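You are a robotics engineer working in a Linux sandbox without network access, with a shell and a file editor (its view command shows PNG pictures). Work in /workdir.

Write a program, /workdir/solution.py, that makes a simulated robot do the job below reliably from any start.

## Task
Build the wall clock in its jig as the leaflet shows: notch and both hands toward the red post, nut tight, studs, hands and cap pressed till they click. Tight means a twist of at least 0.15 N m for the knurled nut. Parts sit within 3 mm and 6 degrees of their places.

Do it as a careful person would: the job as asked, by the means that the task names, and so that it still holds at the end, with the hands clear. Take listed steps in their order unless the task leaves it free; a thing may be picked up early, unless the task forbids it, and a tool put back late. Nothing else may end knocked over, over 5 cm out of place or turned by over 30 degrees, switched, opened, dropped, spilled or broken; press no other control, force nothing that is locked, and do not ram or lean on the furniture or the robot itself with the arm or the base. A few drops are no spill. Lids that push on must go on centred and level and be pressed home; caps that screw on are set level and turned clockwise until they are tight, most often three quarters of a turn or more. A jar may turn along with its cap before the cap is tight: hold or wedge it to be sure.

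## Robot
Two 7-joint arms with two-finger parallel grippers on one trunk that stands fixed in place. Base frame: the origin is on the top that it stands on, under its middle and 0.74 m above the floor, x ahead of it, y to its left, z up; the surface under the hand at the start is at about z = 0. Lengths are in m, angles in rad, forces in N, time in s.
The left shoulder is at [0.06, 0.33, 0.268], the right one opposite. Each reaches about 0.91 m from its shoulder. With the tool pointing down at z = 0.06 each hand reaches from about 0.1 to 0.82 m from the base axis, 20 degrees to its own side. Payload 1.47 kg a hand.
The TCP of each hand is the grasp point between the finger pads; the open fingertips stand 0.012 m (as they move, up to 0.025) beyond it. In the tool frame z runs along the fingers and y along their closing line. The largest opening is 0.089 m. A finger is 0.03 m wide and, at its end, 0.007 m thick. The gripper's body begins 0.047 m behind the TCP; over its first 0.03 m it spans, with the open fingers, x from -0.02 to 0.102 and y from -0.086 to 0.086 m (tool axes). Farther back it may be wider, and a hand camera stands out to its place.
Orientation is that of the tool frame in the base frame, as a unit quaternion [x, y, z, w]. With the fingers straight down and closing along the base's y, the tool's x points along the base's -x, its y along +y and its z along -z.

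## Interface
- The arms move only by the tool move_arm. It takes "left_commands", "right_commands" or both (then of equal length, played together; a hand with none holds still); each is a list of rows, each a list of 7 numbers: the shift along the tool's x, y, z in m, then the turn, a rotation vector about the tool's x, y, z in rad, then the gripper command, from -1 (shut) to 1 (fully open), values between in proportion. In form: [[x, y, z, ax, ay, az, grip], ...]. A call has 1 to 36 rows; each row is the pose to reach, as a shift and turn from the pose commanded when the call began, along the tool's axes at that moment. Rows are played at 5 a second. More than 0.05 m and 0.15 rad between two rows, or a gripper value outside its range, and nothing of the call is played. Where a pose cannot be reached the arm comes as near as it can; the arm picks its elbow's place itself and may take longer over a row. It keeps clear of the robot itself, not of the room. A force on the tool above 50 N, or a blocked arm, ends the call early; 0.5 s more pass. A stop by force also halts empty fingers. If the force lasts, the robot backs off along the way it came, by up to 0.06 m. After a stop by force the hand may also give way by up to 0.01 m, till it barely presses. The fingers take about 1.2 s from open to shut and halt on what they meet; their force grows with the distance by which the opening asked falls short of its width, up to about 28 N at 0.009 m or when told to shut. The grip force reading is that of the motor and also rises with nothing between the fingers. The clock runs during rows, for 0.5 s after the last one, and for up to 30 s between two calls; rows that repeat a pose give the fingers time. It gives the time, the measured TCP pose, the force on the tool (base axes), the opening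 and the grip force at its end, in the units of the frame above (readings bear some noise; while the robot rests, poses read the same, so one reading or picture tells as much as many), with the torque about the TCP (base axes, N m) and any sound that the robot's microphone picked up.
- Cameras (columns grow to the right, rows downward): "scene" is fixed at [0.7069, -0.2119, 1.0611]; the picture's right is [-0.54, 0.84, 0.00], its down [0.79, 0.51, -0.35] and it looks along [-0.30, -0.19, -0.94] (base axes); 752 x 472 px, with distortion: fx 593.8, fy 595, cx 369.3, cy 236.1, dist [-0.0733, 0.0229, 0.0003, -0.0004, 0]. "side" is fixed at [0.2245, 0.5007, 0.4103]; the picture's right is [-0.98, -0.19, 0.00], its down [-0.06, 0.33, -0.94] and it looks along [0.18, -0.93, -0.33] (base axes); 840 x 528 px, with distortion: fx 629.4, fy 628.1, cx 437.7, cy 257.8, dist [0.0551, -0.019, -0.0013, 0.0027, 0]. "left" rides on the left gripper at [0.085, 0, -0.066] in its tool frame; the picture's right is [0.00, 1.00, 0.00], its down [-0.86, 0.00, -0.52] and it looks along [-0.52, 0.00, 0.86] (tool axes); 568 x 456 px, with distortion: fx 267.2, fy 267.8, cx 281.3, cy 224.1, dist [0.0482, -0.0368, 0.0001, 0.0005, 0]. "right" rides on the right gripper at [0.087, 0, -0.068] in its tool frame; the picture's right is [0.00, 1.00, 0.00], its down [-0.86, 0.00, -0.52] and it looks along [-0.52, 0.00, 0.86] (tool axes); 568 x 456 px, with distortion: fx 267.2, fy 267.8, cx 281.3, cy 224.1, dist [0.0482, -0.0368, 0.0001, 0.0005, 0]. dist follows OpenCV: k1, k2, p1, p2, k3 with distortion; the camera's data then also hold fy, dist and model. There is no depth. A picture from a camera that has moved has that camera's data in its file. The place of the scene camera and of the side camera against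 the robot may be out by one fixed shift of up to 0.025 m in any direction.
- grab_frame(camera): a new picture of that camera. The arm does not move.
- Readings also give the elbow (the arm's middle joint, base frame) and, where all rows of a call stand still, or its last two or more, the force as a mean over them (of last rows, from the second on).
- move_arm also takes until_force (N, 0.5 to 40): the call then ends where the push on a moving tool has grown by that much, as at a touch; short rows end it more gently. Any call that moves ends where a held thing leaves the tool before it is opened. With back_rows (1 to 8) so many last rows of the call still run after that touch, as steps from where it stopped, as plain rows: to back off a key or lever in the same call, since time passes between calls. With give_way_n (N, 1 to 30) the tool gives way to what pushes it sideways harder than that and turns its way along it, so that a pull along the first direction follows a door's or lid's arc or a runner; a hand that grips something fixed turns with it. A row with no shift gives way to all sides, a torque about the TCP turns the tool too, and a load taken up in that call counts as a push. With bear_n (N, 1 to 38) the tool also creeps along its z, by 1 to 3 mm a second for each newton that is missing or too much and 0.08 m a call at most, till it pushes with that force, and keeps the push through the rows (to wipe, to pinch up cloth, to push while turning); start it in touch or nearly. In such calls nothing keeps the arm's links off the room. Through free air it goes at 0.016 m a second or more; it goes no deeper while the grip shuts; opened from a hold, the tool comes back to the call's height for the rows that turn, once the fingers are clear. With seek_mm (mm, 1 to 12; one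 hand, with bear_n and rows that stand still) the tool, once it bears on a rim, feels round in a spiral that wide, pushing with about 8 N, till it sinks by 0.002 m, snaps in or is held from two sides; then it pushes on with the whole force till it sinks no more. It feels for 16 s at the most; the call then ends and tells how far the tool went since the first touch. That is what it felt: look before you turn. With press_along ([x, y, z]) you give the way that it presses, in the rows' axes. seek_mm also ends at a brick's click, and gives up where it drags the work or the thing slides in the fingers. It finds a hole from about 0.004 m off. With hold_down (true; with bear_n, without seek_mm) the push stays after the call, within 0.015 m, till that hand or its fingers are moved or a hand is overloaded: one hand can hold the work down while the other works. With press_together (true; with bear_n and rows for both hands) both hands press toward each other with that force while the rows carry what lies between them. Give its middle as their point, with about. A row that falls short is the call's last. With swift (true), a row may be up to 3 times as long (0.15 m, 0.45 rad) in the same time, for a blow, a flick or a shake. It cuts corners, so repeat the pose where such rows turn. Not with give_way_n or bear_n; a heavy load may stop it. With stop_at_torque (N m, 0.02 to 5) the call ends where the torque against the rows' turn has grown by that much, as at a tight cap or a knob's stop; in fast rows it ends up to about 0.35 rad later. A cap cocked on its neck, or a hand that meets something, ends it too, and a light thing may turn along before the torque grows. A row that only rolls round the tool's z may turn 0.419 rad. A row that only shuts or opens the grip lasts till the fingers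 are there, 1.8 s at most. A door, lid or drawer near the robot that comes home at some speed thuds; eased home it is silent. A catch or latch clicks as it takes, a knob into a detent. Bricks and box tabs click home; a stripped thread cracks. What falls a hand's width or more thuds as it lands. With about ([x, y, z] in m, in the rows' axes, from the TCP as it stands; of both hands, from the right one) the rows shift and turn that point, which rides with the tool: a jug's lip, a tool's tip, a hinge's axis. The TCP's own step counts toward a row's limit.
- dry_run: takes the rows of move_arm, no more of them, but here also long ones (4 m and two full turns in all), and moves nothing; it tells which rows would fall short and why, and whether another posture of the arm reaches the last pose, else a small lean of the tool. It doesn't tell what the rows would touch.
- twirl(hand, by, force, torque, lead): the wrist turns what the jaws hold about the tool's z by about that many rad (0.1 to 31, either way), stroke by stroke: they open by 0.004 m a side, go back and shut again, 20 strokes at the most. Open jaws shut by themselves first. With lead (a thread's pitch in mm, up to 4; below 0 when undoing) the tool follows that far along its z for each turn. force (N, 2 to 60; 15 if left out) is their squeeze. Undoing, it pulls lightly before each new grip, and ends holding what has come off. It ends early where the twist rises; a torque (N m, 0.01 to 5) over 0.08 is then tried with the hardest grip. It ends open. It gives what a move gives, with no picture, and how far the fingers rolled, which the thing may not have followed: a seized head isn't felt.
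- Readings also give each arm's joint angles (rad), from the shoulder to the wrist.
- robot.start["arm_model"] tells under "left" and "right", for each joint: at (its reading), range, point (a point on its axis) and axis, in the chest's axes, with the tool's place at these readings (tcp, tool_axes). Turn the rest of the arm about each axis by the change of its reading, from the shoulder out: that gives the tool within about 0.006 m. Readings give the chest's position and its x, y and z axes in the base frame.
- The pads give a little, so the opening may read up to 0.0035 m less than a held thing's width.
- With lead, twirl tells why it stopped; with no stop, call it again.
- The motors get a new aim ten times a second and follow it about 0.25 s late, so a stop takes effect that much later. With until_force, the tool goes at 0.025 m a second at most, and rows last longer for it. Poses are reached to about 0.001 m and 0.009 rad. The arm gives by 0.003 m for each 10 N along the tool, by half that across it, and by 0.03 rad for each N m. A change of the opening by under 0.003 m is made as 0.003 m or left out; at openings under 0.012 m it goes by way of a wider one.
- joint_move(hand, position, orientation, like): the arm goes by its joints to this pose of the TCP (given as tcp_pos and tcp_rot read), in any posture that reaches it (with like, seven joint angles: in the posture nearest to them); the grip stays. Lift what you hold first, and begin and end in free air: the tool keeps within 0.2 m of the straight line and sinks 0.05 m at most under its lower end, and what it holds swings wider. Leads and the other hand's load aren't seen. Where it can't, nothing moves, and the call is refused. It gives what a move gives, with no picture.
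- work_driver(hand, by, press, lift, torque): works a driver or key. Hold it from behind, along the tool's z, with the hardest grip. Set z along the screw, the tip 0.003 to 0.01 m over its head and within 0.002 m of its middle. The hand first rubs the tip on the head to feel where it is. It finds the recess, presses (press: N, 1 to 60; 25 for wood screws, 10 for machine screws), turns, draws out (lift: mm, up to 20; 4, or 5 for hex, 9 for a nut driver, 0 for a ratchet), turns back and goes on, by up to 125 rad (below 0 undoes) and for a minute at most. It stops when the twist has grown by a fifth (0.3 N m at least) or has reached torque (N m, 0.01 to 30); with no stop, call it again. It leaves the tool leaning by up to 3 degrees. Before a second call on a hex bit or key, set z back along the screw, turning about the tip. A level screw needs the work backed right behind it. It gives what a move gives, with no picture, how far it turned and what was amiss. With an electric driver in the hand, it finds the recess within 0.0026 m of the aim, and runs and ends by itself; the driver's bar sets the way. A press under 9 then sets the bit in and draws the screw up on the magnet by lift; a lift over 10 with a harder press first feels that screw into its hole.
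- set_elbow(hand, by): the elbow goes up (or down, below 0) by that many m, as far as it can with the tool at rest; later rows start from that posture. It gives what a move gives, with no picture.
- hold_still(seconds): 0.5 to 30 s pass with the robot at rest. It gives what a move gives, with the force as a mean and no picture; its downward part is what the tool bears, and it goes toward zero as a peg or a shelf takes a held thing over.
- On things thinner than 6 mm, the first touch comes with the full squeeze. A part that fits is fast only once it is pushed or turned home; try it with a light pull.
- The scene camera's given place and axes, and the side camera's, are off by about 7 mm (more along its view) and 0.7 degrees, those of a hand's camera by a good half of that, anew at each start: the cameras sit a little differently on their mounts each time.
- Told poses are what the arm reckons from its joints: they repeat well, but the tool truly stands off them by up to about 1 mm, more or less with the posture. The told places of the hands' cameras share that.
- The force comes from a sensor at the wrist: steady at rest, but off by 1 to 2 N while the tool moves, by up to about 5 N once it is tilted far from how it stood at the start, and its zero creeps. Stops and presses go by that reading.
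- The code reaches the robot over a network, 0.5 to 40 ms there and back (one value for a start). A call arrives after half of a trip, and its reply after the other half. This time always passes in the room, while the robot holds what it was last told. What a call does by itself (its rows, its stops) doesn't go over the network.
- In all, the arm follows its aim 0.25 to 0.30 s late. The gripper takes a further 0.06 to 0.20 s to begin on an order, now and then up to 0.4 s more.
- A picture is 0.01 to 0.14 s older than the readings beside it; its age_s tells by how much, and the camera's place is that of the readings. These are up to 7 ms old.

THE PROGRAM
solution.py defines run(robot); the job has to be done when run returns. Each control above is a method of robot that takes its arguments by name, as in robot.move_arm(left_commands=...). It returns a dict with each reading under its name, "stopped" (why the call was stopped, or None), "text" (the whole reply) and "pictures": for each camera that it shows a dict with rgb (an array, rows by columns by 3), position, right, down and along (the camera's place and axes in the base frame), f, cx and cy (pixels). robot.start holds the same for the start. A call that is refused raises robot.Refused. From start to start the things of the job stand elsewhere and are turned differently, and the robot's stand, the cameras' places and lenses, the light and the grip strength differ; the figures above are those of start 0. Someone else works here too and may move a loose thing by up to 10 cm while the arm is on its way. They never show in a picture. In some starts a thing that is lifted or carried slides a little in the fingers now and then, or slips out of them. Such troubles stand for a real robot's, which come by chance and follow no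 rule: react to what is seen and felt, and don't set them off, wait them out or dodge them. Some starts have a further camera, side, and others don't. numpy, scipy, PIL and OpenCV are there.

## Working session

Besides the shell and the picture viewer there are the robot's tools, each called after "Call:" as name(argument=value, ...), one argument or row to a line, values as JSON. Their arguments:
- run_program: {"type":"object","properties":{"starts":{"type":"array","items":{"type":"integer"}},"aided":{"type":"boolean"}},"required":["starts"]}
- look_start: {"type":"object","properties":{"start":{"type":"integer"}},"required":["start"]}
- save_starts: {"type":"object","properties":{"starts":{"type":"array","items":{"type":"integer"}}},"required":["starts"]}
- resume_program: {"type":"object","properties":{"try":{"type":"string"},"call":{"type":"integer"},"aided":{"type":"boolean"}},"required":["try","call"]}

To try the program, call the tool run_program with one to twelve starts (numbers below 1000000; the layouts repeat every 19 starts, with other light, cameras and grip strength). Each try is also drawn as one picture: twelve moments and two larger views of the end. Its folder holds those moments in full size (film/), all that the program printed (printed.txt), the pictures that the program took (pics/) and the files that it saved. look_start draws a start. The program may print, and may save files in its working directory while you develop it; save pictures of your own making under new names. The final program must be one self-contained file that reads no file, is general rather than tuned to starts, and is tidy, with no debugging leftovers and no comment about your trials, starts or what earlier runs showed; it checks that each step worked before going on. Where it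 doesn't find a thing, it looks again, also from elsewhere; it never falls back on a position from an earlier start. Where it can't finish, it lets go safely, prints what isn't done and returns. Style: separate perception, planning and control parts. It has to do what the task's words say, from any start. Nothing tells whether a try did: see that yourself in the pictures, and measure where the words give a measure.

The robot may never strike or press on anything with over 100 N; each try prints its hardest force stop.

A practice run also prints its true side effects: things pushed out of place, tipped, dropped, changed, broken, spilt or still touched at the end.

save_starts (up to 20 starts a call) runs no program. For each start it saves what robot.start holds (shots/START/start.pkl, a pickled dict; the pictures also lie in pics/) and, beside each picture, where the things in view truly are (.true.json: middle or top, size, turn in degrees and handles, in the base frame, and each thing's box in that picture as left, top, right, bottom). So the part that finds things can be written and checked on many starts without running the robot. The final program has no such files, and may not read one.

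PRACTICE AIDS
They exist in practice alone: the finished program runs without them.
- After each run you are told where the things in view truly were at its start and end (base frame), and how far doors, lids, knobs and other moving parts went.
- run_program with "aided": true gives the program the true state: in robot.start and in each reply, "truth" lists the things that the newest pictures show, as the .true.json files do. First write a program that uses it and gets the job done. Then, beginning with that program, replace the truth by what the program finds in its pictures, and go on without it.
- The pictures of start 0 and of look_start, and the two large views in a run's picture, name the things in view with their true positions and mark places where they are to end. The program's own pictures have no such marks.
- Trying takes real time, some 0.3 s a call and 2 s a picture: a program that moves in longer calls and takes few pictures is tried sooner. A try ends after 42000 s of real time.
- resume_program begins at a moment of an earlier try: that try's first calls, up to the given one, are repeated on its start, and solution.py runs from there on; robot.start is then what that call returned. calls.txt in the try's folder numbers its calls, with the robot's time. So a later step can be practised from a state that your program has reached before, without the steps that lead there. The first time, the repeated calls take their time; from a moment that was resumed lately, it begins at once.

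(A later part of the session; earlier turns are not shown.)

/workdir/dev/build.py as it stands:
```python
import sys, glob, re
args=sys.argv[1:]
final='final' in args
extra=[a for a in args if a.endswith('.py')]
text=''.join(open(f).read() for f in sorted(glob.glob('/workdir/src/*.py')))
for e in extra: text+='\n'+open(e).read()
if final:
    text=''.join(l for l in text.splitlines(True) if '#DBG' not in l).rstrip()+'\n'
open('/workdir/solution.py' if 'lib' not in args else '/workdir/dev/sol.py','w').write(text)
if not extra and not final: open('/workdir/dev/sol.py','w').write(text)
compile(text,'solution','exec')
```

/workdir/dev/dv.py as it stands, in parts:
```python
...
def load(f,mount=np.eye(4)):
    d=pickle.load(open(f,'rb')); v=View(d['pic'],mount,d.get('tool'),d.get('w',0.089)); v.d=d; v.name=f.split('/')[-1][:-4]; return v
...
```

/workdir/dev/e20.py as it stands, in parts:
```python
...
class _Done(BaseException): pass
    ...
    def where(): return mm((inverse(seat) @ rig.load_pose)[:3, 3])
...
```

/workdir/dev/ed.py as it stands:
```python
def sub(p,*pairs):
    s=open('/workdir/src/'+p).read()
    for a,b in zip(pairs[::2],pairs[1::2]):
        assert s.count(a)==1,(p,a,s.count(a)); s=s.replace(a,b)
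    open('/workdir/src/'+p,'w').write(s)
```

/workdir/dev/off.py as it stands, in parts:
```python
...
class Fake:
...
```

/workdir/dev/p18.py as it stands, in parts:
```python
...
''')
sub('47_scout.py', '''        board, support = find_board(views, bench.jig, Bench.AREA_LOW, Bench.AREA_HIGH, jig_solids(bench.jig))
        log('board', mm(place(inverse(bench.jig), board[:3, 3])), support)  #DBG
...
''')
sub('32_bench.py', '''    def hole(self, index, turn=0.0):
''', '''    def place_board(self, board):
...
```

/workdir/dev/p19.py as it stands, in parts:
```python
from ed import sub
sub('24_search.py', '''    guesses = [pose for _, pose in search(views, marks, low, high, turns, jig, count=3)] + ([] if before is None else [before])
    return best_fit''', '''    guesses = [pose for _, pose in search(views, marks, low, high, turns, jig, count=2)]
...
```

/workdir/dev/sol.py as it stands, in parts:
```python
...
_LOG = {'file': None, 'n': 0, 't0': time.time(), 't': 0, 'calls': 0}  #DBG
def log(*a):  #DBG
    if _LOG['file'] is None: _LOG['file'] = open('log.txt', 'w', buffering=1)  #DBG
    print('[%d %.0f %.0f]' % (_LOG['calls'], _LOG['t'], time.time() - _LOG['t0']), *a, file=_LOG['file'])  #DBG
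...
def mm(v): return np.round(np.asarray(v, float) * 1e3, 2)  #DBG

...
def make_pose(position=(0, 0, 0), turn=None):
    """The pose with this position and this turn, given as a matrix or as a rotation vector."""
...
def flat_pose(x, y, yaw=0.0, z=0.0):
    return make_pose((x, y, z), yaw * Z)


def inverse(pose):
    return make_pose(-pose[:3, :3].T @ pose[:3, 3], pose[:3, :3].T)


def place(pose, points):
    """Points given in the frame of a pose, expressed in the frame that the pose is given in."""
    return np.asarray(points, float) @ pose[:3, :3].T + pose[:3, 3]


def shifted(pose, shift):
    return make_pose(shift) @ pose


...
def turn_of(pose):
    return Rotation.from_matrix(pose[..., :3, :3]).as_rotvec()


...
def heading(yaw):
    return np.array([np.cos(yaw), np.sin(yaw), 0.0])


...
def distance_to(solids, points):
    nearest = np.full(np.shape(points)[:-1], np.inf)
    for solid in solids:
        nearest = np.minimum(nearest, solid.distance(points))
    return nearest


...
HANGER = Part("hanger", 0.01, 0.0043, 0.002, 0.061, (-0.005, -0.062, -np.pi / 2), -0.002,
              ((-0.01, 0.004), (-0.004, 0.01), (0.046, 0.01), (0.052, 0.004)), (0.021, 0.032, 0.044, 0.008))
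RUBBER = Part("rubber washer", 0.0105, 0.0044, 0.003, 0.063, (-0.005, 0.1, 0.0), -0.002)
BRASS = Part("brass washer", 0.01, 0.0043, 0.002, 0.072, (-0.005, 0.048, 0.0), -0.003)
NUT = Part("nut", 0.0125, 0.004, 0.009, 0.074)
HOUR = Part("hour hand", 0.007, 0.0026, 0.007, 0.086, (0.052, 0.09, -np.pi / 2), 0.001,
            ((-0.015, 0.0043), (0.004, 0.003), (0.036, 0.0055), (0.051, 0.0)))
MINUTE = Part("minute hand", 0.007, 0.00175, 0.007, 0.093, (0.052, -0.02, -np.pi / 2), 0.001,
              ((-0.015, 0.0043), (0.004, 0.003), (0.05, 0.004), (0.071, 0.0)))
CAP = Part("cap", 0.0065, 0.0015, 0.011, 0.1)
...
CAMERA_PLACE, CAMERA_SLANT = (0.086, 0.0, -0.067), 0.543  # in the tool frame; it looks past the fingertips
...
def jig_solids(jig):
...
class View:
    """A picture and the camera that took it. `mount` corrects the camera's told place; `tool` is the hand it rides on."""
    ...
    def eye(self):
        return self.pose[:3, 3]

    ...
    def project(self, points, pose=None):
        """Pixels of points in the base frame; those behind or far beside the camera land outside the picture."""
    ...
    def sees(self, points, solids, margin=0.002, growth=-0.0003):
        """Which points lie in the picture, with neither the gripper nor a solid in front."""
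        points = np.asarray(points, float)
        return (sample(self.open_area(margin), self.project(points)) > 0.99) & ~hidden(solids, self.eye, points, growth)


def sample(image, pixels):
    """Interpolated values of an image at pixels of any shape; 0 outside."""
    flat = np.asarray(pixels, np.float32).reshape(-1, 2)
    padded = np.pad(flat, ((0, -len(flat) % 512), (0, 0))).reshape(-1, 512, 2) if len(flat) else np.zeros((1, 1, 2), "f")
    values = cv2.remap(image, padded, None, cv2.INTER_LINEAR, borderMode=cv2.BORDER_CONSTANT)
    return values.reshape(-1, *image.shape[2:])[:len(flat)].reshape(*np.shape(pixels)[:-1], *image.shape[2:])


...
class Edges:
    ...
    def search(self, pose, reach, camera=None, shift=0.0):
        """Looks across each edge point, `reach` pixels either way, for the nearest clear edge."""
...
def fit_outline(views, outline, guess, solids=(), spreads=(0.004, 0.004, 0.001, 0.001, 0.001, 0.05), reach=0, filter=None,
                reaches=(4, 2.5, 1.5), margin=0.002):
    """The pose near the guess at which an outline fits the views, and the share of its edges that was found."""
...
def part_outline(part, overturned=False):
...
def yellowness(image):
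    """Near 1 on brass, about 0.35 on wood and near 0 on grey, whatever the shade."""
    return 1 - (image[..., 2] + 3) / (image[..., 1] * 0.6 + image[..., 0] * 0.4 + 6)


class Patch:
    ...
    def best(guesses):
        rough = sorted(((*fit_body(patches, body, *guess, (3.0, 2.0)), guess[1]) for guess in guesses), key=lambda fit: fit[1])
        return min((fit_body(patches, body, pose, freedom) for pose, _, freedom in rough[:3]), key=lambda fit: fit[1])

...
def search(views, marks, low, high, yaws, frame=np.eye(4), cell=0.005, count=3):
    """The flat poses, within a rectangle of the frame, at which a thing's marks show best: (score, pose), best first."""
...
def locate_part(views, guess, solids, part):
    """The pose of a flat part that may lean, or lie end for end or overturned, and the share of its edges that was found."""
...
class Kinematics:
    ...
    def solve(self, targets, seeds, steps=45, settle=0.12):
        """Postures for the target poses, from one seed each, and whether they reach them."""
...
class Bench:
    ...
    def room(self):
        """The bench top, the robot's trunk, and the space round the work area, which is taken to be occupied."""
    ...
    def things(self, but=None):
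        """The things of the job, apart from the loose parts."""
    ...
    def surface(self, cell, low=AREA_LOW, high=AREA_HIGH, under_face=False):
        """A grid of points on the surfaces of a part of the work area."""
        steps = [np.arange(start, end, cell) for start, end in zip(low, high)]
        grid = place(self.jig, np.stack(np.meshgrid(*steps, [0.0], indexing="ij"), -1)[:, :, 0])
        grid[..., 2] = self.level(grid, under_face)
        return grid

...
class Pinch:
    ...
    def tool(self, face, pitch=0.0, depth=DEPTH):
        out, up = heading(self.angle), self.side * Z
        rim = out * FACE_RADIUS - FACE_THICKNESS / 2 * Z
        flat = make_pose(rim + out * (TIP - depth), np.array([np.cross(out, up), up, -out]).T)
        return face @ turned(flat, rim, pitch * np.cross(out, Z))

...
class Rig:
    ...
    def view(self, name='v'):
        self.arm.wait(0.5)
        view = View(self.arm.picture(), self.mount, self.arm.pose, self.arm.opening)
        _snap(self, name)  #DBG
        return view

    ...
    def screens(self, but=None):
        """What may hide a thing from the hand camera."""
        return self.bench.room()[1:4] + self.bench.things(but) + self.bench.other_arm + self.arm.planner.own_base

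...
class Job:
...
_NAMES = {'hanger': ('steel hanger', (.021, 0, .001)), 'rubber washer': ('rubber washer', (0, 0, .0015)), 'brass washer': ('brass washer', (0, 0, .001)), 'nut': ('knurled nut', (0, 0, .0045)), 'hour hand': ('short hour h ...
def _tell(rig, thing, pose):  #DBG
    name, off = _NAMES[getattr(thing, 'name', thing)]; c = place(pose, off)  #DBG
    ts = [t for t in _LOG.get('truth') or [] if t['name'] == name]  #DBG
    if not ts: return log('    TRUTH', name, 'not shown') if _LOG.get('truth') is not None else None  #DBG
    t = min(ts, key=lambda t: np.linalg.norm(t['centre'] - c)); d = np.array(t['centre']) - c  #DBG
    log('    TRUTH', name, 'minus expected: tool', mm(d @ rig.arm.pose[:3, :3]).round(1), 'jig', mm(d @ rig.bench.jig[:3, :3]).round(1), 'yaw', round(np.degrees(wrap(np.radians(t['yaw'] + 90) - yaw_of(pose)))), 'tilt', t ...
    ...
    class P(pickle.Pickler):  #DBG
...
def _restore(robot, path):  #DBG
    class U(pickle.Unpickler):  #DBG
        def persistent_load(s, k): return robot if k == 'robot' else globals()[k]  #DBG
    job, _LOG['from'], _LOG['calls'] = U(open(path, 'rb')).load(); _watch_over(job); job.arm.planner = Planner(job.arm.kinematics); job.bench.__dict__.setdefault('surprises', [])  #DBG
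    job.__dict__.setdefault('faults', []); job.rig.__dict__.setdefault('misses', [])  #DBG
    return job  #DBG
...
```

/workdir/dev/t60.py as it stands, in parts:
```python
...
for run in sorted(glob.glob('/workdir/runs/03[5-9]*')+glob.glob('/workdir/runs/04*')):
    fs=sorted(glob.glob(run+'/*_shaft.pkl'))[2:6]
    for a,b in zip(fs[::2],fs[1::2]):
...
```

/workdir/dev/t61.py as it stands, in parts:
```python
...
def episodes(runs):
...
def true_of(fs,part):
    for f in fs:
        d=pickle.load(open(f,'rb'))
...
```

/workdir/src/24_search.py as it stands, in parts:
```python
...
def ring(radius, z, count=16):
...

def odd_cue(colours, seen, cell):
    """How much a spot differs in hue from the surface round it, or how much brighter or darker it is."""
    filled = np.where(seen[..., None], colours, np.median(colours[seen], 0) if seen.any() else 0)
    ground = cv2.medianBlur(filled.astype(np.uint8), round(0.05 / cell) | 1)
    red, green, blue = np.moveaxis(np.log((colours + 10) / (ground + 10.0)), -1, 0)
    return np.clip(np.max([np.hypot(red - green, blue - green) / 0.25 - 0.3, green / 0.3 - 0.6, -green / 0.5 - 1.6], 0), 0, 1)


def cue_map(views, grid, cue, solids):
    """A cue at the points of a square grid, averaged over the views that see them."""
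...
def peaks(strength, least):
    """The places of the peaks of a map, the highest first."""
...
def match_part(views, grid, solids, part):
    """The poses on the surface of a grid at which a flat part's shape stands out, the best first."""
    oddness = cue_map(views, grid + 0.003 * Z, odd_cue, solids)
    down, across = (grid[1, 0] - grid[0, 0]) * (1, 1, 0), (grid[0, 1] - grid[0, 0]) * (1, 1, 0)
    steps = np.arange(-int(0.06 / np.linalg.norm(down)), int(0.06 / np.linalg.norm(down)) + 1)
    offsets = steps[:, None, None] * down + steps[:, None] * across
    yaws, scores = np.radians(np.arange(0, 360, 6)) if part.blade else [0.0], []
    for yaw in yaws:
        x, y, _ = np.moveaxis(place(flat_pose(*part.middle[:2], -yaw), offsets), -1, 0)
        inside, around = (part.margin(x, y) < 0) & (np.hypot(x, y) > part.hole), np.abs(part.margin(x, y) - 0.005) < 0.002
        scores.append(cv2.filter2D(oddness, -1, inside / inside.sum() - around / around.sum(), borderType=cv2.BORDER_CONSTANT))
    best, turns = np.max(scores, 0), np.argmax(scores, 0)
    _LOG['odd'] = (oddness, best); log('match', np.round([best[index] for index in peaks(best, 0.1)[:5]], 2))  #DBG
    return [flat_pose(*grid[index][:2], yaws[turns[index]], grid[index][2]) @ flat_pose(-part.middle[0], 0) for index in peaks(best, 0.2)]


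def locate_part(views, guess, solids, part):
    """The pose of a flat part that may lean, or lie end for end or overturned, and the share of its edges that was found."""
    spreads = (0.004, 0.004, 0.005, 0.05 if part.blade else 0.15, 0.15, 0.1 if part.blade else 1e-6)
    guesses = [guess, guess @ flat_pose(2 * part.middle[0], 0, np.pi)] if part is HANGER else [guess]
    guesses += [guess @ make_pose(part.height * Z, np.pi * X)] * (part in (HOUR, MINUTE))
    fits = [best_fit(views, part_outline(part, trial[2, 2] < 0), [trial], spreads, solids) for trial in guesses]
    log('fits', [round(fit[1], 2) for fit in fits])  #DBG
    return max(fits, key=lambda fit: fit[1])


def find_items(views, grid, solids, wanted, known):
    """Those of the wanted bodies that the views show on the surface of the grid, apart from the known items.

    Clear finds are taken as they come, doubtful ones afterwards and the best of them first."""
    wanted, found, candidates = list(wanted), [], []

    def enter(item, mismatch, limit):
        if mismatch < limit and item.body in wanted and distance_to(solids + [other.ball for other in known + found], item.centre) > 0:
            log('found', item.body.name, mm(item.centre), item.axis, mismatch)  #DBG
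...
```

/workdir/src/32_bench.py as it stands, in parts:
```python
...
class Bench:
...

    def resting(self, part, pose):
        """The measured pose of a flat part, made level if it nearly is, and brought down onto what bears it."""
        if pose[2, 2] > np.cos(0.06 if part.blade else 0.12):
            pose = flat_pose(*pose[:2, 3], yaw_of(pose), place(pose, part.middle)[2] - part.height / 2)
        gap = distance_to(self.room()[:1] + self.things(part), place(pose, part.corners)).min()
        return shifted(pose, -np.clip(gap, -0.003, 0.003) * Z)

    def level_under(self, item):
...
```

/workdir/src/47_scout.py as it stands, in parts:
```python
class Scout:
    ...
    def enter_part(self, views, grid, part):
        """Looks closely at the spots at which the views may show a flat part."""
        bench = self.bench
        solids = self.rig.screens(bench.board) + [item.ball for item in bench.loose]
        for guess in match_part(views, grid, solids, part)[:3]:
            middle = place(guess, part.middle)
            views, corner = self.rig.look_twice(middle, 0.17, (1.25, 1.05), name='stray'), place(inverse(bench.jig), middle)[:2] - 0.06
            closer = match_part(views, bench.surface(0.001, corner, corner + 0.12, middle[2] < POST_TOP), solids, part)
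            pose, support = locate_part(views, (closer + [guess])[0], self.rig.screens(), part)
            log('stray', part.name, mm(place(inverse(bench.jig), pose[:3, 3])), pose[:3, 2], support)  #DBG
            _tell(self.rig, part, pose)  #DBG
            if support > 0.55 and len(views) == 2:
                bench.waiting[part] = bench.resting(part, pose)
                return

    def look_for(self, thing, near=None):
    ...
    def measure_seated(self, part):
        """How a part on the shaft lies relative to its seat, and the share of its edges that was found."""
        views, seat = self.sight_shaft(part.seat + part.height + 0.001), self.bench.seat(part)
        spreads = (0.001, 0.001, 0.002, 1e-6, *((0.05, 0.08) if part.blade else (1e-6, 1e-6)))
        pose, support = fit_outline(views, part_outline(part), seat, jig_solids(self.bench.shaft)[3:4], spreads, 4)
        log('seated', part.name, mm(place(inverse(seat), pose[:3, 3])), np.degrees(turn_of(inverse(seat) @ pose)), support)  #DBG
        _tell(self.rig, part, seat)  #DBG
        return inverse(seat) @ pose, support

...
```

```bash
cd /workdir && cat > dev/p20.py <<'EOF'
from ed import sub
sub('24_search.py','''def odd_cue(colours, seen, cell):
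    """How much a spot differs in hue from the surface round it, or how much brighter or darker it is."""
    filled = np.where(seen[..., None], colours, np.median(colours[seen], 0) if seen.any() else 0)
    ground = cv2.medianBlur(filled.astype(np.uint8), round(0.05 / cell) | 1)
    red, green, blue = np.moveaxis(np.log((colours + 10) / (ground + 10.0)), -1, 0)
    return np.clip(np.max([np.hypot(red - green, blue - green) / 0.25 - 0.3, green / 0.3 - 0.6, -green / 0.5 - 1.6], 0), 0, 1)
''','''def part_cue(part, colours, seen, cell):
    """How much a spot stands out from the surface round it in the way that a flat part does."""
    filled = np.where(seen[..., None], colours, np.median(colours[seen], 0) if seen.any() else 0)
    ground = cv2.medianBlur(filled.astype(np.uint8), round(0.05 / cell) | 1)
    red, green, blue = np.moveaxis(np.log((colours + 10) / (ground + 10.0)), -1, 0)
    odd = np.max([np.hypot(red - green, blue - green) / 0.25 - 0.3, green / 0.3 - 0.6, -green / 0.5 - 1.6], 0)
    redness = np.log((colours[..., 0] + 10) / (colours[..., 1] + 10))
    own = {HANGER: (0.45 - np.abs(redness)) / 0.15, RUBBER: -green / 0.5 - 0.5, BRASS: (yellowness(colours) - 0.3) / 0.15,
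           HOUR: -redness / 0.4 - 0.3, MINUTE: redness / 0.35 - 1.7}[part]
    return np.clip(np.minimum(odd, own), 0, 1)
''','''cue_map(views, grid + 0.003 * Z, odd_cue, solids)''','''cue_map(views, grid + 0.003 * Z, partial(part_cue, part), solids)''')
EOF
cat dev/ed.py; grep -n "def yellowness" -A6 src/*.py
cat > dev/t62.py <<'EOF'
from t61 import *
import sys
def groups(fs):
    """runs of consecutive survey snaps, and pairs of stray snaps"""
    out=[]; cur=[]
    for f in fs:
        k=f.split('_')[-1][:-4]
        if k=='survey': cur.append(f)
        elif cur and k in('stray','aside'): out.append(('survey',cur[:8])); cur=[]
    st=[f for f in fs if f.endswith('stray.pkl')]
    return out[:1],[st[i:i+2] for i in range(0,min(len(st)-1,12),2)]
def V(f):
    d=pickle.load(open(f,'rb')); return View(d['pic'],d['mount'],d['tool'],d['w'])
def job_of(run,st):
    return sol._restore(Fake(int(run.split('start')[1])%19),run+'/state_%02d.pk'%st)
if __name__=='__main__':
  for run,st,part,fs in episodes(sorted(glob.glob('/workdir/runs/041*'))):
    t,jig=true_of(fs[:14],part)
    if t is None: continue
    job=job_of(run,st); b=job.bench; b.waiting.pop(part,None); c=np.array(t['centre']); m=place(inverse(jig),c)[:2]
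    sv,_=groups(fs)
    if not sv: continue
    vs=[V(f) for f in sv[0][1]]
    mid=np.zeros(2) if np.abs(m).max()<0.12 else m*0.7
    grid=b.surface(0.002,mid-0.135,mid+0.135)
    solids=job.rig.screens(b.board)+[i.ball for i in b.loose]
    g=match_part(vs,grid,solids,part); odd,best=sol._LOG['odd']
    sc=[best[i] for i in peaks(best,0.1)][:5]; d=[np.linalg.norm((grid[i]-c)[:2]) for i in peaks(best,0.1)][:5]
    print(run[14:],part.name,'ON SHAFT' if c[2]>0.06 and np.linalg.norm(m)<0.03 else mm(m).round(),len(vs),' '.join('%.2f%s'%(s,'*' if x<0.012 else '') for s,x in zip(sc,d)))
EOF
cd dev && python3 t62.py > /tmp/old.txt; python3 p20.py && python3 build.py lib && python3 t62.py > /tmp/new.txt; paste -d'\n' /tmp/old.txt /tmp/new.txt | awk 'NR%2==1{printf "%-75s",$0} NR%2==0{sub(/.*(\]|SHAFT) [0-9]/,""); print " ->" $0}'
```

```text
def sub(p,*pairs):
    s=open('/workdir/src/'+p).read()
    for a,b in zip(pairs[::2],pairs[1::2]):
        assert s.count(a)==1,(p,a,s.count(a)); s=s.replace(a,b)
    open('/workdir/src/'+p,'w').write(s)
src/22_silhouettes.py:8:def yellowness(image):
src/22_silhouettes.py-9-    """Near 1 on brass, about 0.35 on wood and near 0 on grey, whatever the shade."""
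src/22_silhouettes.py-10-    return 1 - (image[..., 2] + 3) / (image[..., 1] * 0.6 + image[..., 0] * 0.4 + 6)
src/22_silhouettes.py-11-
src/22_silhouettes.py-12-
src/22_silhouettes.py-13-class Patch:
src/22_silhouettes.py-14-    """The pixels round a loose part in one view, with the share of each that looks like the part."""
041_start1 rubber washer [  39. -134.] 3 0.45 0.45* 0.44 0.43 0.41          -> 0.47* 0.24 0.23 0.22 0.17
041_start1 brass washer [  24. -270.] 4 0.84* 0.62 0.48 0.41 0.32           -> 0.84* 0.37 0.21 0.19 0.17
041_start1 hour hand ON SHAFT 4 0.70 0.59 0.58 0.55 0.55                    -> 0.40*
041_start1 minute hand [-149.  -22.] 5 0.94* 0.53 0.50 0.46 0.45            -> 0.69* 0.32 0.18 0.18
041_start11 hanger ON SHAFT 4 0.36 0.35 0.30 0.17 0.15                      -> 0.36 0.35 0.30 0.17 0.15
041_start11 rubber washer [-117. -245.] 3 0.38 0.31 0.29 0.23* 0.12         -> 0.23* 0.13 0.10
041_start11 minute hand [ 32. -33.] 4 0.54 0.54 0.51 0.50 0.50              -> 0.89* 0.20 0.20
041_start2 hanger ON SHAFT 3 0.34 0.33 0.29 0.26 0.22                       -> 0.34 0.33 0.29 0.26 0.22
041_start2 rubber washer ON SHAFT 3 0.41 0.31 0.30 0.30 0.29                -> 0.43 0.26 0.20 0.17 0.12
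041_start2 hour hand ON SHAFT 4 0.61 0.61 0.58 0.58 0.49                    -> 0.37* 0.37
041_start3 hanger [ 167. -153.] 3 0.61 0.22 0.21 0.17 0.17                  -> 0.61 0.22 0.21 0.17 0.15
041_start3 rubber washer ON SHAFT 4 0.44 0.37 0.36 0.35 0.31                -> 0.24 0.16 0.12 0.10
041_start3 hour hand ON SHAFT 4 0.58 0.56 0.56 0.55 0.54                    -> 0.29* 0.29
041_start5 hanger ON SHAFT 3 0.36 0.35 0.32 0.31 0.30                       -> 0.36 0.35 0.32 0.31 0.30
041_start5 rubber washer [-23. -91.] 3 0.51 0.47 0.43 0.37 0.33*            -> 0.46 0.33* 0.28 0.24 0.22
041_start5 hour hand [ 27. -77.] 4 0.63* 0.60 0.60 0.56 0.55                -> 0.73*
041_start5 minute hand [  -2. -221.] 3 0.88* 0.54 0.52 0.46 0.44            -> 0.53*
041_start6 brass washer ON SHAFT 4 0.38 0.37 0.36 0.35 0.35                 -> 0.38 0.38 0.36 0.35 0.34
041_start6 hour hand [  37. -155.] 4 0.68* 0.65 0.57 0.54 0.53              -> 0.75*
041_start6 minute hand [  37. -266.] 4 0.66* 0.62 0.61 0.46 0.46            -> 0.69* 0.16
041_start8 rubber washer ON SHAFT 4 0.45 0.44 0.43 0.43 0.43                -> 0.34 0.24 0.18 0.16 0.13
041_start8 brass washer ON SHAFT 4 0.41 0.39 0.38 0.38 0.37                 -> 0.36 0.36 0.33 0.33 0.32
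041_start8 minute hand ON SHAFT 4 0.52 0.52 0.51 0.48 0.46                  -> 0.14 0.13 0.12 0.11 0.10
041_start9 rubber washer ON SHAFT 3 0.30 0.27 0.25 0.19 0.19                -> 0.27 0.16 0.15 0.14 0.13
041_start9 hour hand ON SHAFT 4 0.61 0.60 0.56 0.55 0.53                    -> 0.35 0.34*
041_start9 minute hand ON SHAFT 4 0.53 0.52 0.50 0.49 0.49                  -> 0.34 0.32*
```

```bash
cd /workdir && grep -A12 "DROPPED hanger" runs/041_start3/log.txt | grep -v joint_move | head -5; grep -n "match\|stray\|fits\|TRUTH steel\|RAISED" runs/041_start3/log.txt | sed -n 1,200p | awk -F'[][ ]' '$2>=259 && $2<=330' | cut -c1-200 | head -30; echo; grep -n "match\|stray\|fits\|TRUTH short\|RAISED" runs/041_start6/log.txt | awk -F'[][ ]' '$2>=700 && $2<=730' | cut -c1-200 | head -30
```

```text
[253 381 432] INJECT DROPPED hanger 5 [206.35 -52.51 278.47]
[254 382 433]     move_arm  p [554.4 222.2 289.6]  F [-0.2 -0.2  0.4] w 25.9 heard: thud, thud
[255 384 434]     hold_still {'seconds': 0.5} p [554.4 222.2 289.6]  F [-0.1 -0.3  0.4] w 25.9 
[256 385 435]     move_arm  p [554.1 222.  290.1]  F [0.1 0.  0.1] w 0.0 
[257 386 435]     hold_still {'seconds': 0.5} p [554.1 222.  290.1]  F [0.  0.  0.2] w 0.0 
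282:[259 390 438] RAISED the hanger slipped out of the fingers
292:[268 402 446]     TRUTH steel hanger minus expected: tool [210.3  14.  151.5] jig [ 151.9 -168.  -126.8] yaw -6 tilt 0 0 [0.0, 0.002]
303:[279 414 455] match [0.49 0.48 0.34 0.33 0.28]
308:[285 419 460] match [0.24 0.18 0.17 0.12 0.12]
309:[285 419 460] fits [0.28, 0.27]
310:[285 419 460] stray hanger [ -0.28 -60.05   7.5 ] [ 0.0489 -0.0761  0.9959] 0.28169014084507044
311:[285 419 460]     TRUTH steel hanger minus expected: tool [-147.8  152.6    7.6] jig [ 186.4 -101.7   -9.4] yaw -117 tilt 0 5 [0.0, 0.002]
316:[291 425 465] match [0.24 0.19 0.18 0.13]
317:[291 425 465] fits [0.19, 0.22]
318:[291 425 465] stray hanger [-27.11 -64.     6.97] [-0.0021 -0.2704  0.9628] 0.21973094170403587
319:[291 425 465]     TRUTH steel hanger minus expected: tool [-229.8  -28.7    9.5] jig [ 206.2 -105.2  -12.6] yaw -88 tilt 0 16 [0.0, 0.002]
324:[297 430 469] match [0.3  0.18 0.18 0.11 0.1 ]
325:[297 430 469] fits [0.38, 0.39]
326:[297 430 469] stray hanger [-40.15 -45.95  37.83] [0.0934 0.0177 0.9955] 0.3888888888888889
327:[297 430 469]     TRUTH steel hanger minus expected: tool [-154.4  149.9   34.4] jig [ 186.2 -107.1  -36.7] yaw 40 tilt 0 5 [0.0, 0.002]
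338:[308 444 480] match [0.39 0.29 0.29 0.29 0.28]
343:[314 451 486] match [0.23 0.22 0.2  0.2  0.19]
344:[314 451 486] fits [0.3, 0.47]
345:[314 451 486] stray hanger [-64.71  38.47  -5.81] [0.0981 0.2769 0.9559] 0.46835443037974683
346:[314 451 486]     TRUTH steel hanger minus expected: tool [-90.9 272.1  -0.2] jig [ 229.6 -171.9   -0. ] yaw 122 tilt 0 17 [0.0, 0.002]
353:[322 461 493] match [0.13 0.12]
354:[322 461 493] fits [0.52, 0.21]
355:[322 461 493] stray hanger [67.74 61.43  7.62] [ 0.0137 -0.0588  0.9982] 0.524390243902439
356:[322 461 493]     TRUTH steel hanger minus expected: tool [-242.7  -41.8    6.7] jig [ 120.3 -214.8   -8.7] yaw -141 tilt 0 3 [0.0, 0.002]
361:[328 466 498] match [0.22 0.15 0.13]
362:[328 466 498] fits [0.38, 0.61]
363:[328 466 498] stray hanger [ 95.47  65.   -36.45] [-0.204   0.4368  0.8761] 0.6134453781512605
364:[328 466 498]     TRUTH steel hanger minus expected: tool [ -51.3 -232.4  -46.7] jig [  90.5 -220.1   46.4] yaw -136 tilt 0 29 [0.0, 0.002]
366:[329 468 499] RAISED the arm found no way to the hanger
368:[329 468 499] RAISED the arm found no way to the hanger

839:[701 1096 1593] RAISED the hour hand slipped out of the fingers
848:[704 1100 1596]     TRUTH short hour hand minus expected: tool [ -23.1 -169.4  103.9] jig [  24.  -169.3 -103.9] yaw -135 tilt 0 0 [0.022, 0.029]
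862:[718 1119 1609] match [0.62 0.61 0.58 0.57 0.57]
867:[724 1125 1614] match [0.66 0.66 0.51 0.51 0.49]
868:[724 1125 1614] fits [0.63, 0.61]
869:[724 1125 1614] stray hour hand [105.71  -0.06  39.33] [-0.0791 -0.1241  0.9891] 0.6320754716981132
870:[724 1125 1614]     TRUTH short hour hand minus expected: tool [-106.9 -110.2   12.8] jig [ -68.9 -137.   -14.2] yaw 1 tilt 0 8 [0.022, 0.029]
871:[724 1125 1616] RAISED the arm found no way to the hour hand
873:[724 1125 1617] RAISED the arm found no way to the hour hand
875:[724 1125 1617] RAISED the arm found no way to the hour hand
877:[724 1125 1618] RAISED the arm found no way to the hour hand
```

```bash
cd /workdir && cat > dev/t63.py <<'EOF'
from t62 import *
for run,st,part,fs in episodes(sorted(glob.glob('/workdir/runs/041*'))):
    t,jig=true_of(fs[:14],part)
    if t is None: continue
    job=job_of(run,st); b=job.bench; b.waiting.pop(part,None); c=np.array(t['centre'])
    solids=job.rig.screens(b.board)+[i.ball for i in b.loose]
    out=[]
    for pair in groups(fs)[1][:5]:
        vs=[V(f) for f in pair]
        # the point both cameras look at
        A=np.zeros((3,3)); y=np.zeros(3)
        for v in vs:
            d=v.tool[:3,:3]@np.array([-np.sin(CAMERA_SLANT-.21),0,np.cos(CAMERA_SLANT-.21)]); P=np.eye(3)-np.outer(d,d); A+=P; y+=P@v.eye
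        middle=np.linalg.solve(A+1e-9*np.eye(3),y)
        corner=place(inverse(b.jig),middle)[:2]-0.06
        g=match_part(vs,b.surface(0.001,corner,corner+0.12,middle[2]<0.05),solids,part); odd,best=sol._LOG['odd']
        if not g: out.append('-'); continue
        pose,s=locate_part(vs,g[0],job.rig.screens(),part)
        gap=distance_to(b.room()[:1]+b.things(part),place(pose,part.corners)).min()
        err=np.linalg.norm((place(pose,part.middle)-c))
        out.append('%.2f/%.2f/d%.0f/g%.0f/t%.0f%s'%(best.max(),s,1e3*np.linalg.norm((place(pose,part.middle)-place(g[0],part.middle))[:2]),gap*1e3,np.degrees(np.arccos(abs(pose[2,2]))),'*%.0f'%(err*1e3) if err<0.015 else ''))
    m=place(inverse(jig),c)[:2]
    print(run[14:],part.name,'ON SHAFT' if c[2]>0.06 and np.linalg.norm(m)<0.03 else '',' '.join(out),flush=True)
EOF
cd dev && python3 t63.py
```

```text
041_start1 rubber washer  - - 0.35/0.38/d5/g-5/t34 0.42/0.30/d5/g2/t47 -
041_start1 brass washer  0.52/0.44/d5/g10/t30 0.41/0.37/d5/g2/t19 0.46/0.29/d6/g8/t8 -
041_start1 hour hand ON SHAFT - - 0.22/0.34/d5/g-1/t14 - -
041_start1 minute hand  - - - 0.29/0.91/d5/g-0/t4*1 -
041_start11 hanger ON SHAFT -
041_start11 rubber washer  - 0.24/0.30/d10/g-5/t28 - 0.26/0.00/d9/g-9/t19 0.20/0.00/d14/g-20/t38
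041_start11 minute hand  - 0.44/0.87/d7/g1/t4*2 - - 0.27/0.43/d18/g-0/t50
041_start2 hanger ON SHAFT 0.30/0.30/d11/g0/t2 0.41/0.41/d8/g0/t2 0.30/0.22/d7/g-7/t2
041_start2 rubber washer ON SHAFT - 0.32/0.00/d7/g-6/t11 - - -
041_start2 hour hand ON SHAFT - - - - -
041_start3 hanger  0.21/0.39/d8/g-2/t4 - 0.22/0.21/d8/g-4/t1 0.27/1.00/d4/g-5/t1 -
041_start3 rubber washer ON SHAFT 0.26/0.00/d7/g-5/t11 0.37/0.00/d8/g-12/t13 0.34/0.60/d10/g-9/t19 0.35/0.33/d9/g-5/t19 -
041_start3 hour hand ON SHAFT - - - - -
041_start5 hanger ON SHAFT 0.44/0.31/d5/g-2/t18 0.25/0.50/d9/g-5/t24
041_start5 rubber washer  0.31/0.77/d1/g-0/t7*1 0.57/0.79/d0/g-2/t10*1
041_start5 hour hand  -
041_start5 minute hand  0.78/0.93/d2/g2/t8*2
041_start6 brass washer ON SHAFT 0.47/0.00/d10/g9/t16 0.44/0.00/d10/g-2/t17 0.43/0.00/d2/g3/t24 - 0.54/0.00/d11/g-12/t21
041_start6 hour hand  -
041_start6 minute hand  - - - - -
041_start8 rubber washer ON SHAFT 0.32/0.33/d10/g-4/t14 - 0.63/0.48/d6/g-3/t5 - -
041_start8 brass washer ON SHAFT 0.42/0.26/d6/g2/t15 0.42/0.00/d9/g1/t8 0.39/0.42/d7/g-3/t14
041_start8 minute hand ON SHAFT - - - - -
041_start9 rubber washer ON SHAFT - - 0.24/0.23/d8/g-1/t9 0.28/0.27/d9/g3/t15 0.21/0.00/d7/g-7/t16
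041_start9 hour hand ON SHAFT - - - - -
041_start9 minute hand ON SHAFT - - - - -
```

```bash
cd /workdir && cat > dev/p21.py <<'EOF'
from ed import sub
sub('24_search.py','''    guesses += [guess @ make_pose(part.height * Z, np.pi * X)] * (part in (HOUR, MINUTE))
''','''    guesses += [guess @ make_pose(part.height * Z, np.pi * X)] * (part in (HOUR, MINUTE))
    guesses += [guess @ make_pose(0.004 * Z, 0.35 * heading(yaw)) for yaw in np.arange(6) * np.pi / 3] * (not part.blade)
''','''def find_items(''','''def locate_seated(views, seat, solids, part):
    """The pose of a part on the shaft, where it may be turned or hang cocked, and the share of its edges that was found."""
    spreads = (0.001, 0.001, 0.002, 1e-6, *((0.05, 0.08) if part.blade else (1e-6, 1e-6)))
    fits = [fit_outline(views, part_outline(part), seat, solids, spreads, 4)]
    if fits[0][1] < 0.55:
        turns = np.arange(45) * np.pi / 22.5 if part.blade else [0.0]
        guesses = [seat @ flat_pose(0, 0, turn, lift) @ make_pose(turn=45 * lift * bool(part.blade) * Y)
                   for turn in turns for lift in (0.0, 0.004, 0.008, 0.012)]
        others = [fit_outline(views, part_outline(part), guess, solids, spreads, 4) for guess in guesses]
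        fits += [fit for fit in others if fit[1] > 0.55]
    return max(fits, key=lambda fit: fit[1])


def shows_rubber(view, pose):
    """Whether the rubber washer lies at this pose: its edges show there, and it is far darker than the rest."""
    pose, support = fit_outline([view], part_outline(RUBBER), pose, (), (0.002, 0.001, 0.002, 0.03, 0.1, 1e-6), 4, margin=0.0)
    shade = np.median(sample(view.image, view.project(place(pose, ring(0.0075, RUBBER.height)))))
    log('rubber', support, shade / np.median(view.image))  #DBG
    return support > 0.3 and shade < 0.45 * np.median(view.image)


def find_items(''')
sub('47_scout.py','''            pose, support = locate_part(views, (closer + [guess])[0], self.rig.screens(), part)
            log('stray', part.name, mm(place(inverse(bench.jig), pose[:3, 3])), pose[:3, 2], support)  #DBG
            _tell(self.rig, part, pose)  #DBG
            if support > 0.55 and len(views) == 2:
                bench.waiting[part] = bench.resting(part, pose)
                return
''','''            if len(views) < 2 or not closer:
                continue
            pose, support = locate_part(views, closer[0], self.rig.screens(), part)
            in_sight = np.mean([view.sees(place(pose, part.corners), self.rig.screens()) for view in views])
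            log('stray', part.name, mm(place(inverse(bench.jig), pose[:3, 3])), pose[:3, 2], support, in_sight, mm(bench.gap_under(part, pose)))  #DBG
            _tell(self.rig, part, pose)  #DBG
            if support > 0.6 and in_sight > 0.5 and abs(bench.gap_under(part, pose)) < 0.004:
                bench.waiting[part] = bench.resting(part, pose)
                return
''','''        spreads = (0.001, 0.001, 0.002, 1e-6, *((0.05, 0.08) if part.blade else (1e-6, 1e-6)))
        pose, support = fit_outline(views, part_outline(part), seat, jig_solids(self.bench.shaft)[3:4], spreads, 4)
''','''        pose, support = locate_seated(views, seat, jig_solids(self.bench.shaft)[3:4], part)
''')
sub('32_bench.py','''        gap = distance_to(self.room()[:1] + self.things(part), place(pose, part.corners)).min()
        return shifted(pose, -np.clip(gap, -0.003, 0.003) * Z)
''','''        return shifted(pose, -np.clip(self.gap_under(part, pose), -0.003, 0.003) * Z)
''','''    def resting(self, part, pose):''','''    def gap_under(self, part, pose):
        """How far a flat part at this pose is from anything that could bear it."""
        return distance_to(self.room()[:1] + self.things(part), place(pose, part.corners)).min()

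    def resting(self, part, pose):''')
EOF
cd dev && python3 p21.py && python3 build.py lib && cat > t64.py <<'EOF'
from t62 import *
import time
# seated: (a) parts present but guess turned, (b) parts absent
order=[HANGER,RUBBER,BRASS,NUT,HOUR,MINUTE,CAP]
for run in sorted(glob.glob('/workdir/runs/040*'))[:4]+['/workdir/runs/041_start1']:
    fs=sorted(glob.glob(run+'/*_shaft.pkl'))
    for a,b in zip(fs[::2],fs[1::2]):
        d=pickle.load(open(b,'rb')); vs=[V(a),V(b)]; sh=d['shaft']
        T={t['name']:t for t in d['truth'] or []}
        on=[p for p in order if sol._NAMES[p.name][0] in T and np.linalg.norm((np.array(T[sol._NAMES[p.name][0]]['centre'])-sh[:3,3])[:2])<0.035 and T[sol._NAMES[p.name][0]]['centre'][2]>0.06]
        top=max([order.index(p) for p in on],default=-1); out=[]
        for p,turn in [(order[top],1.0)]*(top>=0 and bool(order[top].blade))+[(q,0) for q in order[top+1:top+2]]:
            seat=shifted(sh,p.seat*Z); t0=time.time()
            pose,s=locate_seated(vs,seat@flat_pose(0,0,turn),jig_solids(sh)[3:4],p); e=inverse(seat)@pose
            out.append('%s %s %.2f %s %s %.0fs'%('PRESENT' if turn else 'absent',p.name,s,mm(e[:3,3]).round(),np.degrees(turn_of(e)).round(),time.time()-t0))
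        print(b[14:],' | '.join(out),flush=True)
EOF
python3 t64.py
```

```text
040_start26/0095_shaft.pkl absent hanger 0.37 [1. 0. 1.] [ -0. -10.   2.] 2s
040_start26/0125_shaft.pkl PRESENT hanger 0.91 [-0.  1.  1.] [ 0. -0. -1.] 3s | absent rubber washer 0.55 [-0.  1. -3.] [ 0. -0. -0.] 0s
040_start26/0160_shaft.pkl absent brass washer 0.58 [ 1. -0. -6.] [-0.  0. -0.] 0s
040_start26/0223_shaft.pkl absent nut 0.35 [0. 0. 3.] [0. 0. 0.] 0s
040_start26/0278_shaft.pkl absent hour hand 0.27 [1. 0. 2.] [ 0. -3. -1.] 2s
040_start26/0753_shaft.pkl PRESENT hour hand 0.90 [-0. -0.  0.] [-0.  1. -0.] 2s | absent minute hand 0.43 [-0. -1. -6.] [-0. -0.  1.] 3s
040_start26/0801_shaft.pkl PRESENT minute hand 0.80 [ 1. -1.  0.] [ 0. -0.  0.] 3s | absent cap 0.29 [ 1. -1. -2.] [0. 0. 0.] 0s
040_start26/0952_shaft.pkl 
040_start29/0156_shaft.pkl absent hanger 0.34 [ 2.  2. -6.] [0. 1. 2.] 2s
040_start29/0189_shaft.pkl PRESENT hanger 0.97 [-0.  1.  1.] [ 0. -0.  1.] 2s | absent rubber washer 0.62 [-0.  1. -2.] [-0.  0.  0.] 0s
040_start29/0220_shaft.pkl absent brass washer 0.63 [-0.  1. -6.] [-0. -0. -0.] 0s
040_start29/0290_shaft.pkl absent nut 0.39 [-0. -1.  1.] [ 0. -0. -0.] 0s
040_start29/0344_shaft.pkl absent hour hand 0.29 [2. 0. 5.] [-0. -3.  1.] 2s
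040_start29/0751_shaft.pkl PRESENT hour hand 0.84 [ 1. -1.  1.] [-0.  1.  0.] 2s | absent minute hand 0.28 [-4. -0. -2.] [ 0.  3. -0.] 3s
040_start29/0794_shaft.pkl PRESENT minute hand 0.78 [-1.  1.  1.] [-0.  0.  0.] 3s | absent cap 0.44 [-1. -0.  2.] [ 0. -0.  0.] 0s
040_start29/0841_shaft.pkl 
040_start32/0223_shaft.pkl absent hanger 0.29 [1. 1. 3.] [-0. -4.  1.] 3s
040_start32/0254_shaft.pkl PRESENT hanger 0.95 [0. 0. 0.] [-0.  1.  0.] 2s | absent rubber washer 0.54 [-0.  0. -3.] [-0. -0. -0.] 0s
040_start32/0289_shaft.pkl absent brass washer 0.55 [ 1. -0. -7.] [-0.  0. -0.] 0s
040_start32/0354_shaft.pkl absent nut 0.35 [-1.  1.  3.] [-0. -0.  0.] 0s
040_start32/0408_shaft.pkl absent hour hand 0.31 [0. 2. 1.] [ 0. -1.  1.] 2s
040_start32/0768_shaft.pkl PRESENT hour hand 0.86 [-0. -1.  0.] [-0.  2.  0.] 2s | absent minute hand 0.33 [-4. -1. -4.] [ 0. -0.  1.] 3s
040_start32/0810_shaft.pkl PRESENT minute hand 0.81 [-0. -0.  1.] [-0.  1. -0.] 3s | absent cap 0.44 [-1. -2. -0.] [ 0. -0. -0.] 0s
040_start32/0861_shaft.pkl 
040_start33/0146_shaft.pkl absent hanger 0.28 [1. 1. 2.] [-0. -5.  0.] 2s
040_start33/0181_shaft.pkl PRESENT hanger 0.82 [-0.  0.  1.] [-0.  1.  2.] 3s | absent rubber washer 0.46 [-1.  0. -1.] [ 0. -0. -0.] 0s
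040_start33/0216_shaft.pkl absent brass washer 0.57 [ 0. -0. -5.] [-0.  0. -0.] 0s
040_start33/0280_shaft.pkl absent nut 0.32 [0. 2. 1.] [-0. -0. -0.] 0s
040_start33/0333_shaft.pkl absent hour hand 0.34 [-1. -2.  1.] [-0. -1.  1.] 2s
040_start33/0792_shaft.pkl PRESENT hour hand 0.86 [-1. -1.  0.] [0. 1. 0.] 3s | absent minute hand 0.47 [-0. -1. -6.] [ 0. -3. -0.] 3s
040_start33/0841_shaft.pkl PRESENT minute hand 0.74 [ 0. -1.  0.] [ 0. -1. -1.] 3s | absent cap 0.32 [ 1.  1. -4.] [-0.  0.  0.] 0s
040_start33/0892_shaft.pkl 
041_start1/0158_shaft.pkl absent hanger 0.21 [0. 0. 1.] [-0. -3.  2.] 3s
041_start1/0201_shaft.pkl PRESENT hanger 0.95 [-0.  0.  1.] [ 0. -0.  0.] 3s | absent rubber washer 0.55 [-0.  0. -2.] [-0. -0. -0.] 0s
041_start1/0412_shaft.pkl PRESENT hanger 0.92 [1. 1. 1.] [-0.  1. -0.] 3s | absent rubber washer 0.44 [ 0.  1. -2.] [ 0. -0. -0.] 0s
041_start1/0672_shaft.pkl absent hour hand 0.21 [-0. -2.  2.] [ 0. -1.  1.] 2s
041_start1/1083_shaft.pkl PRESENT hour hand 0.73 [3. 1. 5.] [  3.  11. -31.] 2s | absent minute hand 0.20 [-1.  2. -5.] [-0. -2. -0.] 3s
```

```bash
cd /workdir && grep -h "] seated" runs/03[5-9]*/log.txt runs/04*/log.txt | python3 -c "
import sys,re,collections
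D=collections.defaultdict(list)
for l in sys.stdin:
    m=re.search(r'seated (.*?) \[(.*?)\] \[(.*?)\] (\S+)',l); v=[float(x) for x in m[2].split()]
    D[m[1]].append((v[2],float(m[4]),(v[0]**2+v[1]**2)**.5))
for k,v in D.items(): print(k,'z',' '.join('%.1f'%x[0]+('(%.2f)'%x[1] if x[1]<.55 else '') for x in sorted(v)),'| lat max %.1f'%max(x[2] for x in v))
"; grep -n "seated cap" runs/03[5-9]*/log.txt runs/04*/log.txt | awk '$NF<0.52' | cut -c1-150
```

```text
hanger z -0.3 -0.2 -0.1 0.0 0.1 0.1 0.1 0.2 0.2 0.3 0.4 0.5 0.5 0.6 0.6 0.6 0.6 0.7 0.7 0.8 0.9 0.9 1.0 1.0 1.1 1.3 1.5 1.8 3.2 | lat max 0.9
rubber washer z -2.3(0.54) -2.1(0.43) -1.5 -0.8 -0.6 -0.5 -0.4 -0.4 -0.4 -0.3 -0.3 -0.3 -0.0 0.0 0.0 0.1 0.1 0.1 0.2 0.2 0.3 0.3 0.4 0.5 0.6 0.7 0.8 1.2 1.4 | lat max 1.1
brass washer z -0.7 -0.5 -0.3 -0.3 -0.3 -0.1 -0.1 -0.1 -0.1 0.0 0.0 0.1 0.1 0.1 0.1 0.1 0.2 0.2 0.2 0.2 0.3 0.3 0.4 0.4 0.4 0.5 0.5 0.5 0.6 0.8 | lat max 0.8
nut z -1.9 -1.7 -1.6 -1.5 -1.4 -1.3(0.54) -1.2 -1.2 -1.2 -1.1 -1.0 -0.9 -0.9 -0.8 -0.8 -0.6 -0.5 -0.5 -0.4 -0.4 -0.3 -0.3 -0.3 -0.3 -0.2 -0.2 -0.2 -0.1 -0.1 -0.0 -0.0 0.0 0.0 0.1 0.1 0.3 0.4 0.4 0.5 1.0 | lat max 2.1
hour hand z -0.3 -0.3 -0.2 0.0 0.0 0.1 0.1 0.2 0.2 0.3 0.3 0.4 0.4 0.4 0.4 0.4 0.4 0.5 0.6 0.7 0.7 0.7 0.7 0.8 0.8 1.0 1.0 1.2 1.2 1.4 1.4 1.5 1.7 1.8 2.1 4.0(0.30) | lat max 3.3
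minute hand z -0.1 0.1 0.2 0.3 0.3 0.3 0.5 0.5 0.6 0.6 0.6 0.7 0.7 0.8 0.8 0.8 0.8 0.9 1.0 1.1 1.1 1.2 1.4 1.5 1.7 2.0 2.6 | lat max 1.6
cap z -1.9(0.51) -1.1 -1.0 -0.9 -0.9 -0.8 -0.8 -0.7 -0.5 -0.5 -0.4 -0.4 -0.3(0.49) -0.3 -0.2 -0.2 -0.2 -0.1(0.49) 0.0 0.2 0.2 0.4 0.4 0.4 0.5 0.5 0.5 0.5 0.6(0.38) 0.6 0.7 0.7 0.9 1.0 1.3(0.32) 1.5 2.1 3.3(0.28) 3.3 3.6(0.49) 4.1(0.29) | lat max 2.6
runs/036_start37/log.txt:934:[810 1167 1854] seated cap [-0.43 -2.59 -1.9 ] [ 0. -0.  0.] 0.5147058823529411
runs/036_start37/log.txt:964:[837 1202 1878] seated cap [-0.93 -1.47 -0.33] [ 0. -0.  0.] 0.4852941176470588
runs/037_start21/log.txt:1483:[848 1324 1264] seated cap [1.25 0.4  3.29] [-0.  0.  0.] 0.27941176470588236
runs/037_start29/log.txt:1389:[779 1328 1211] seated cap [2.4  0.13 4.08] [-0.  0.  0.] 0.29411764705882354
runs/037_start45/log.txt:1762:[1099 1643 1551] seated cap [0.43 1.8  1.34] [-0.  0. -0.] 0.3235294117647059
runs/040_start26/log.txt:1091:[952 1453 1897] seated cap [ 0.32 -0.51  0.59] [0. 0. 0.] 0.38235294117647056
runs/040_start29/log.txt:967:[841 1329 1680] seated cap [0.57 1.78 3.58] [-0.  0.  0.] 0.4852941176470588
runs/040_start45/log.txt:1082:[935 1469 1852] seated cap [-0.68  1.23 -0.12] [-0. -0. -0.] 0.4852941176470588
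```

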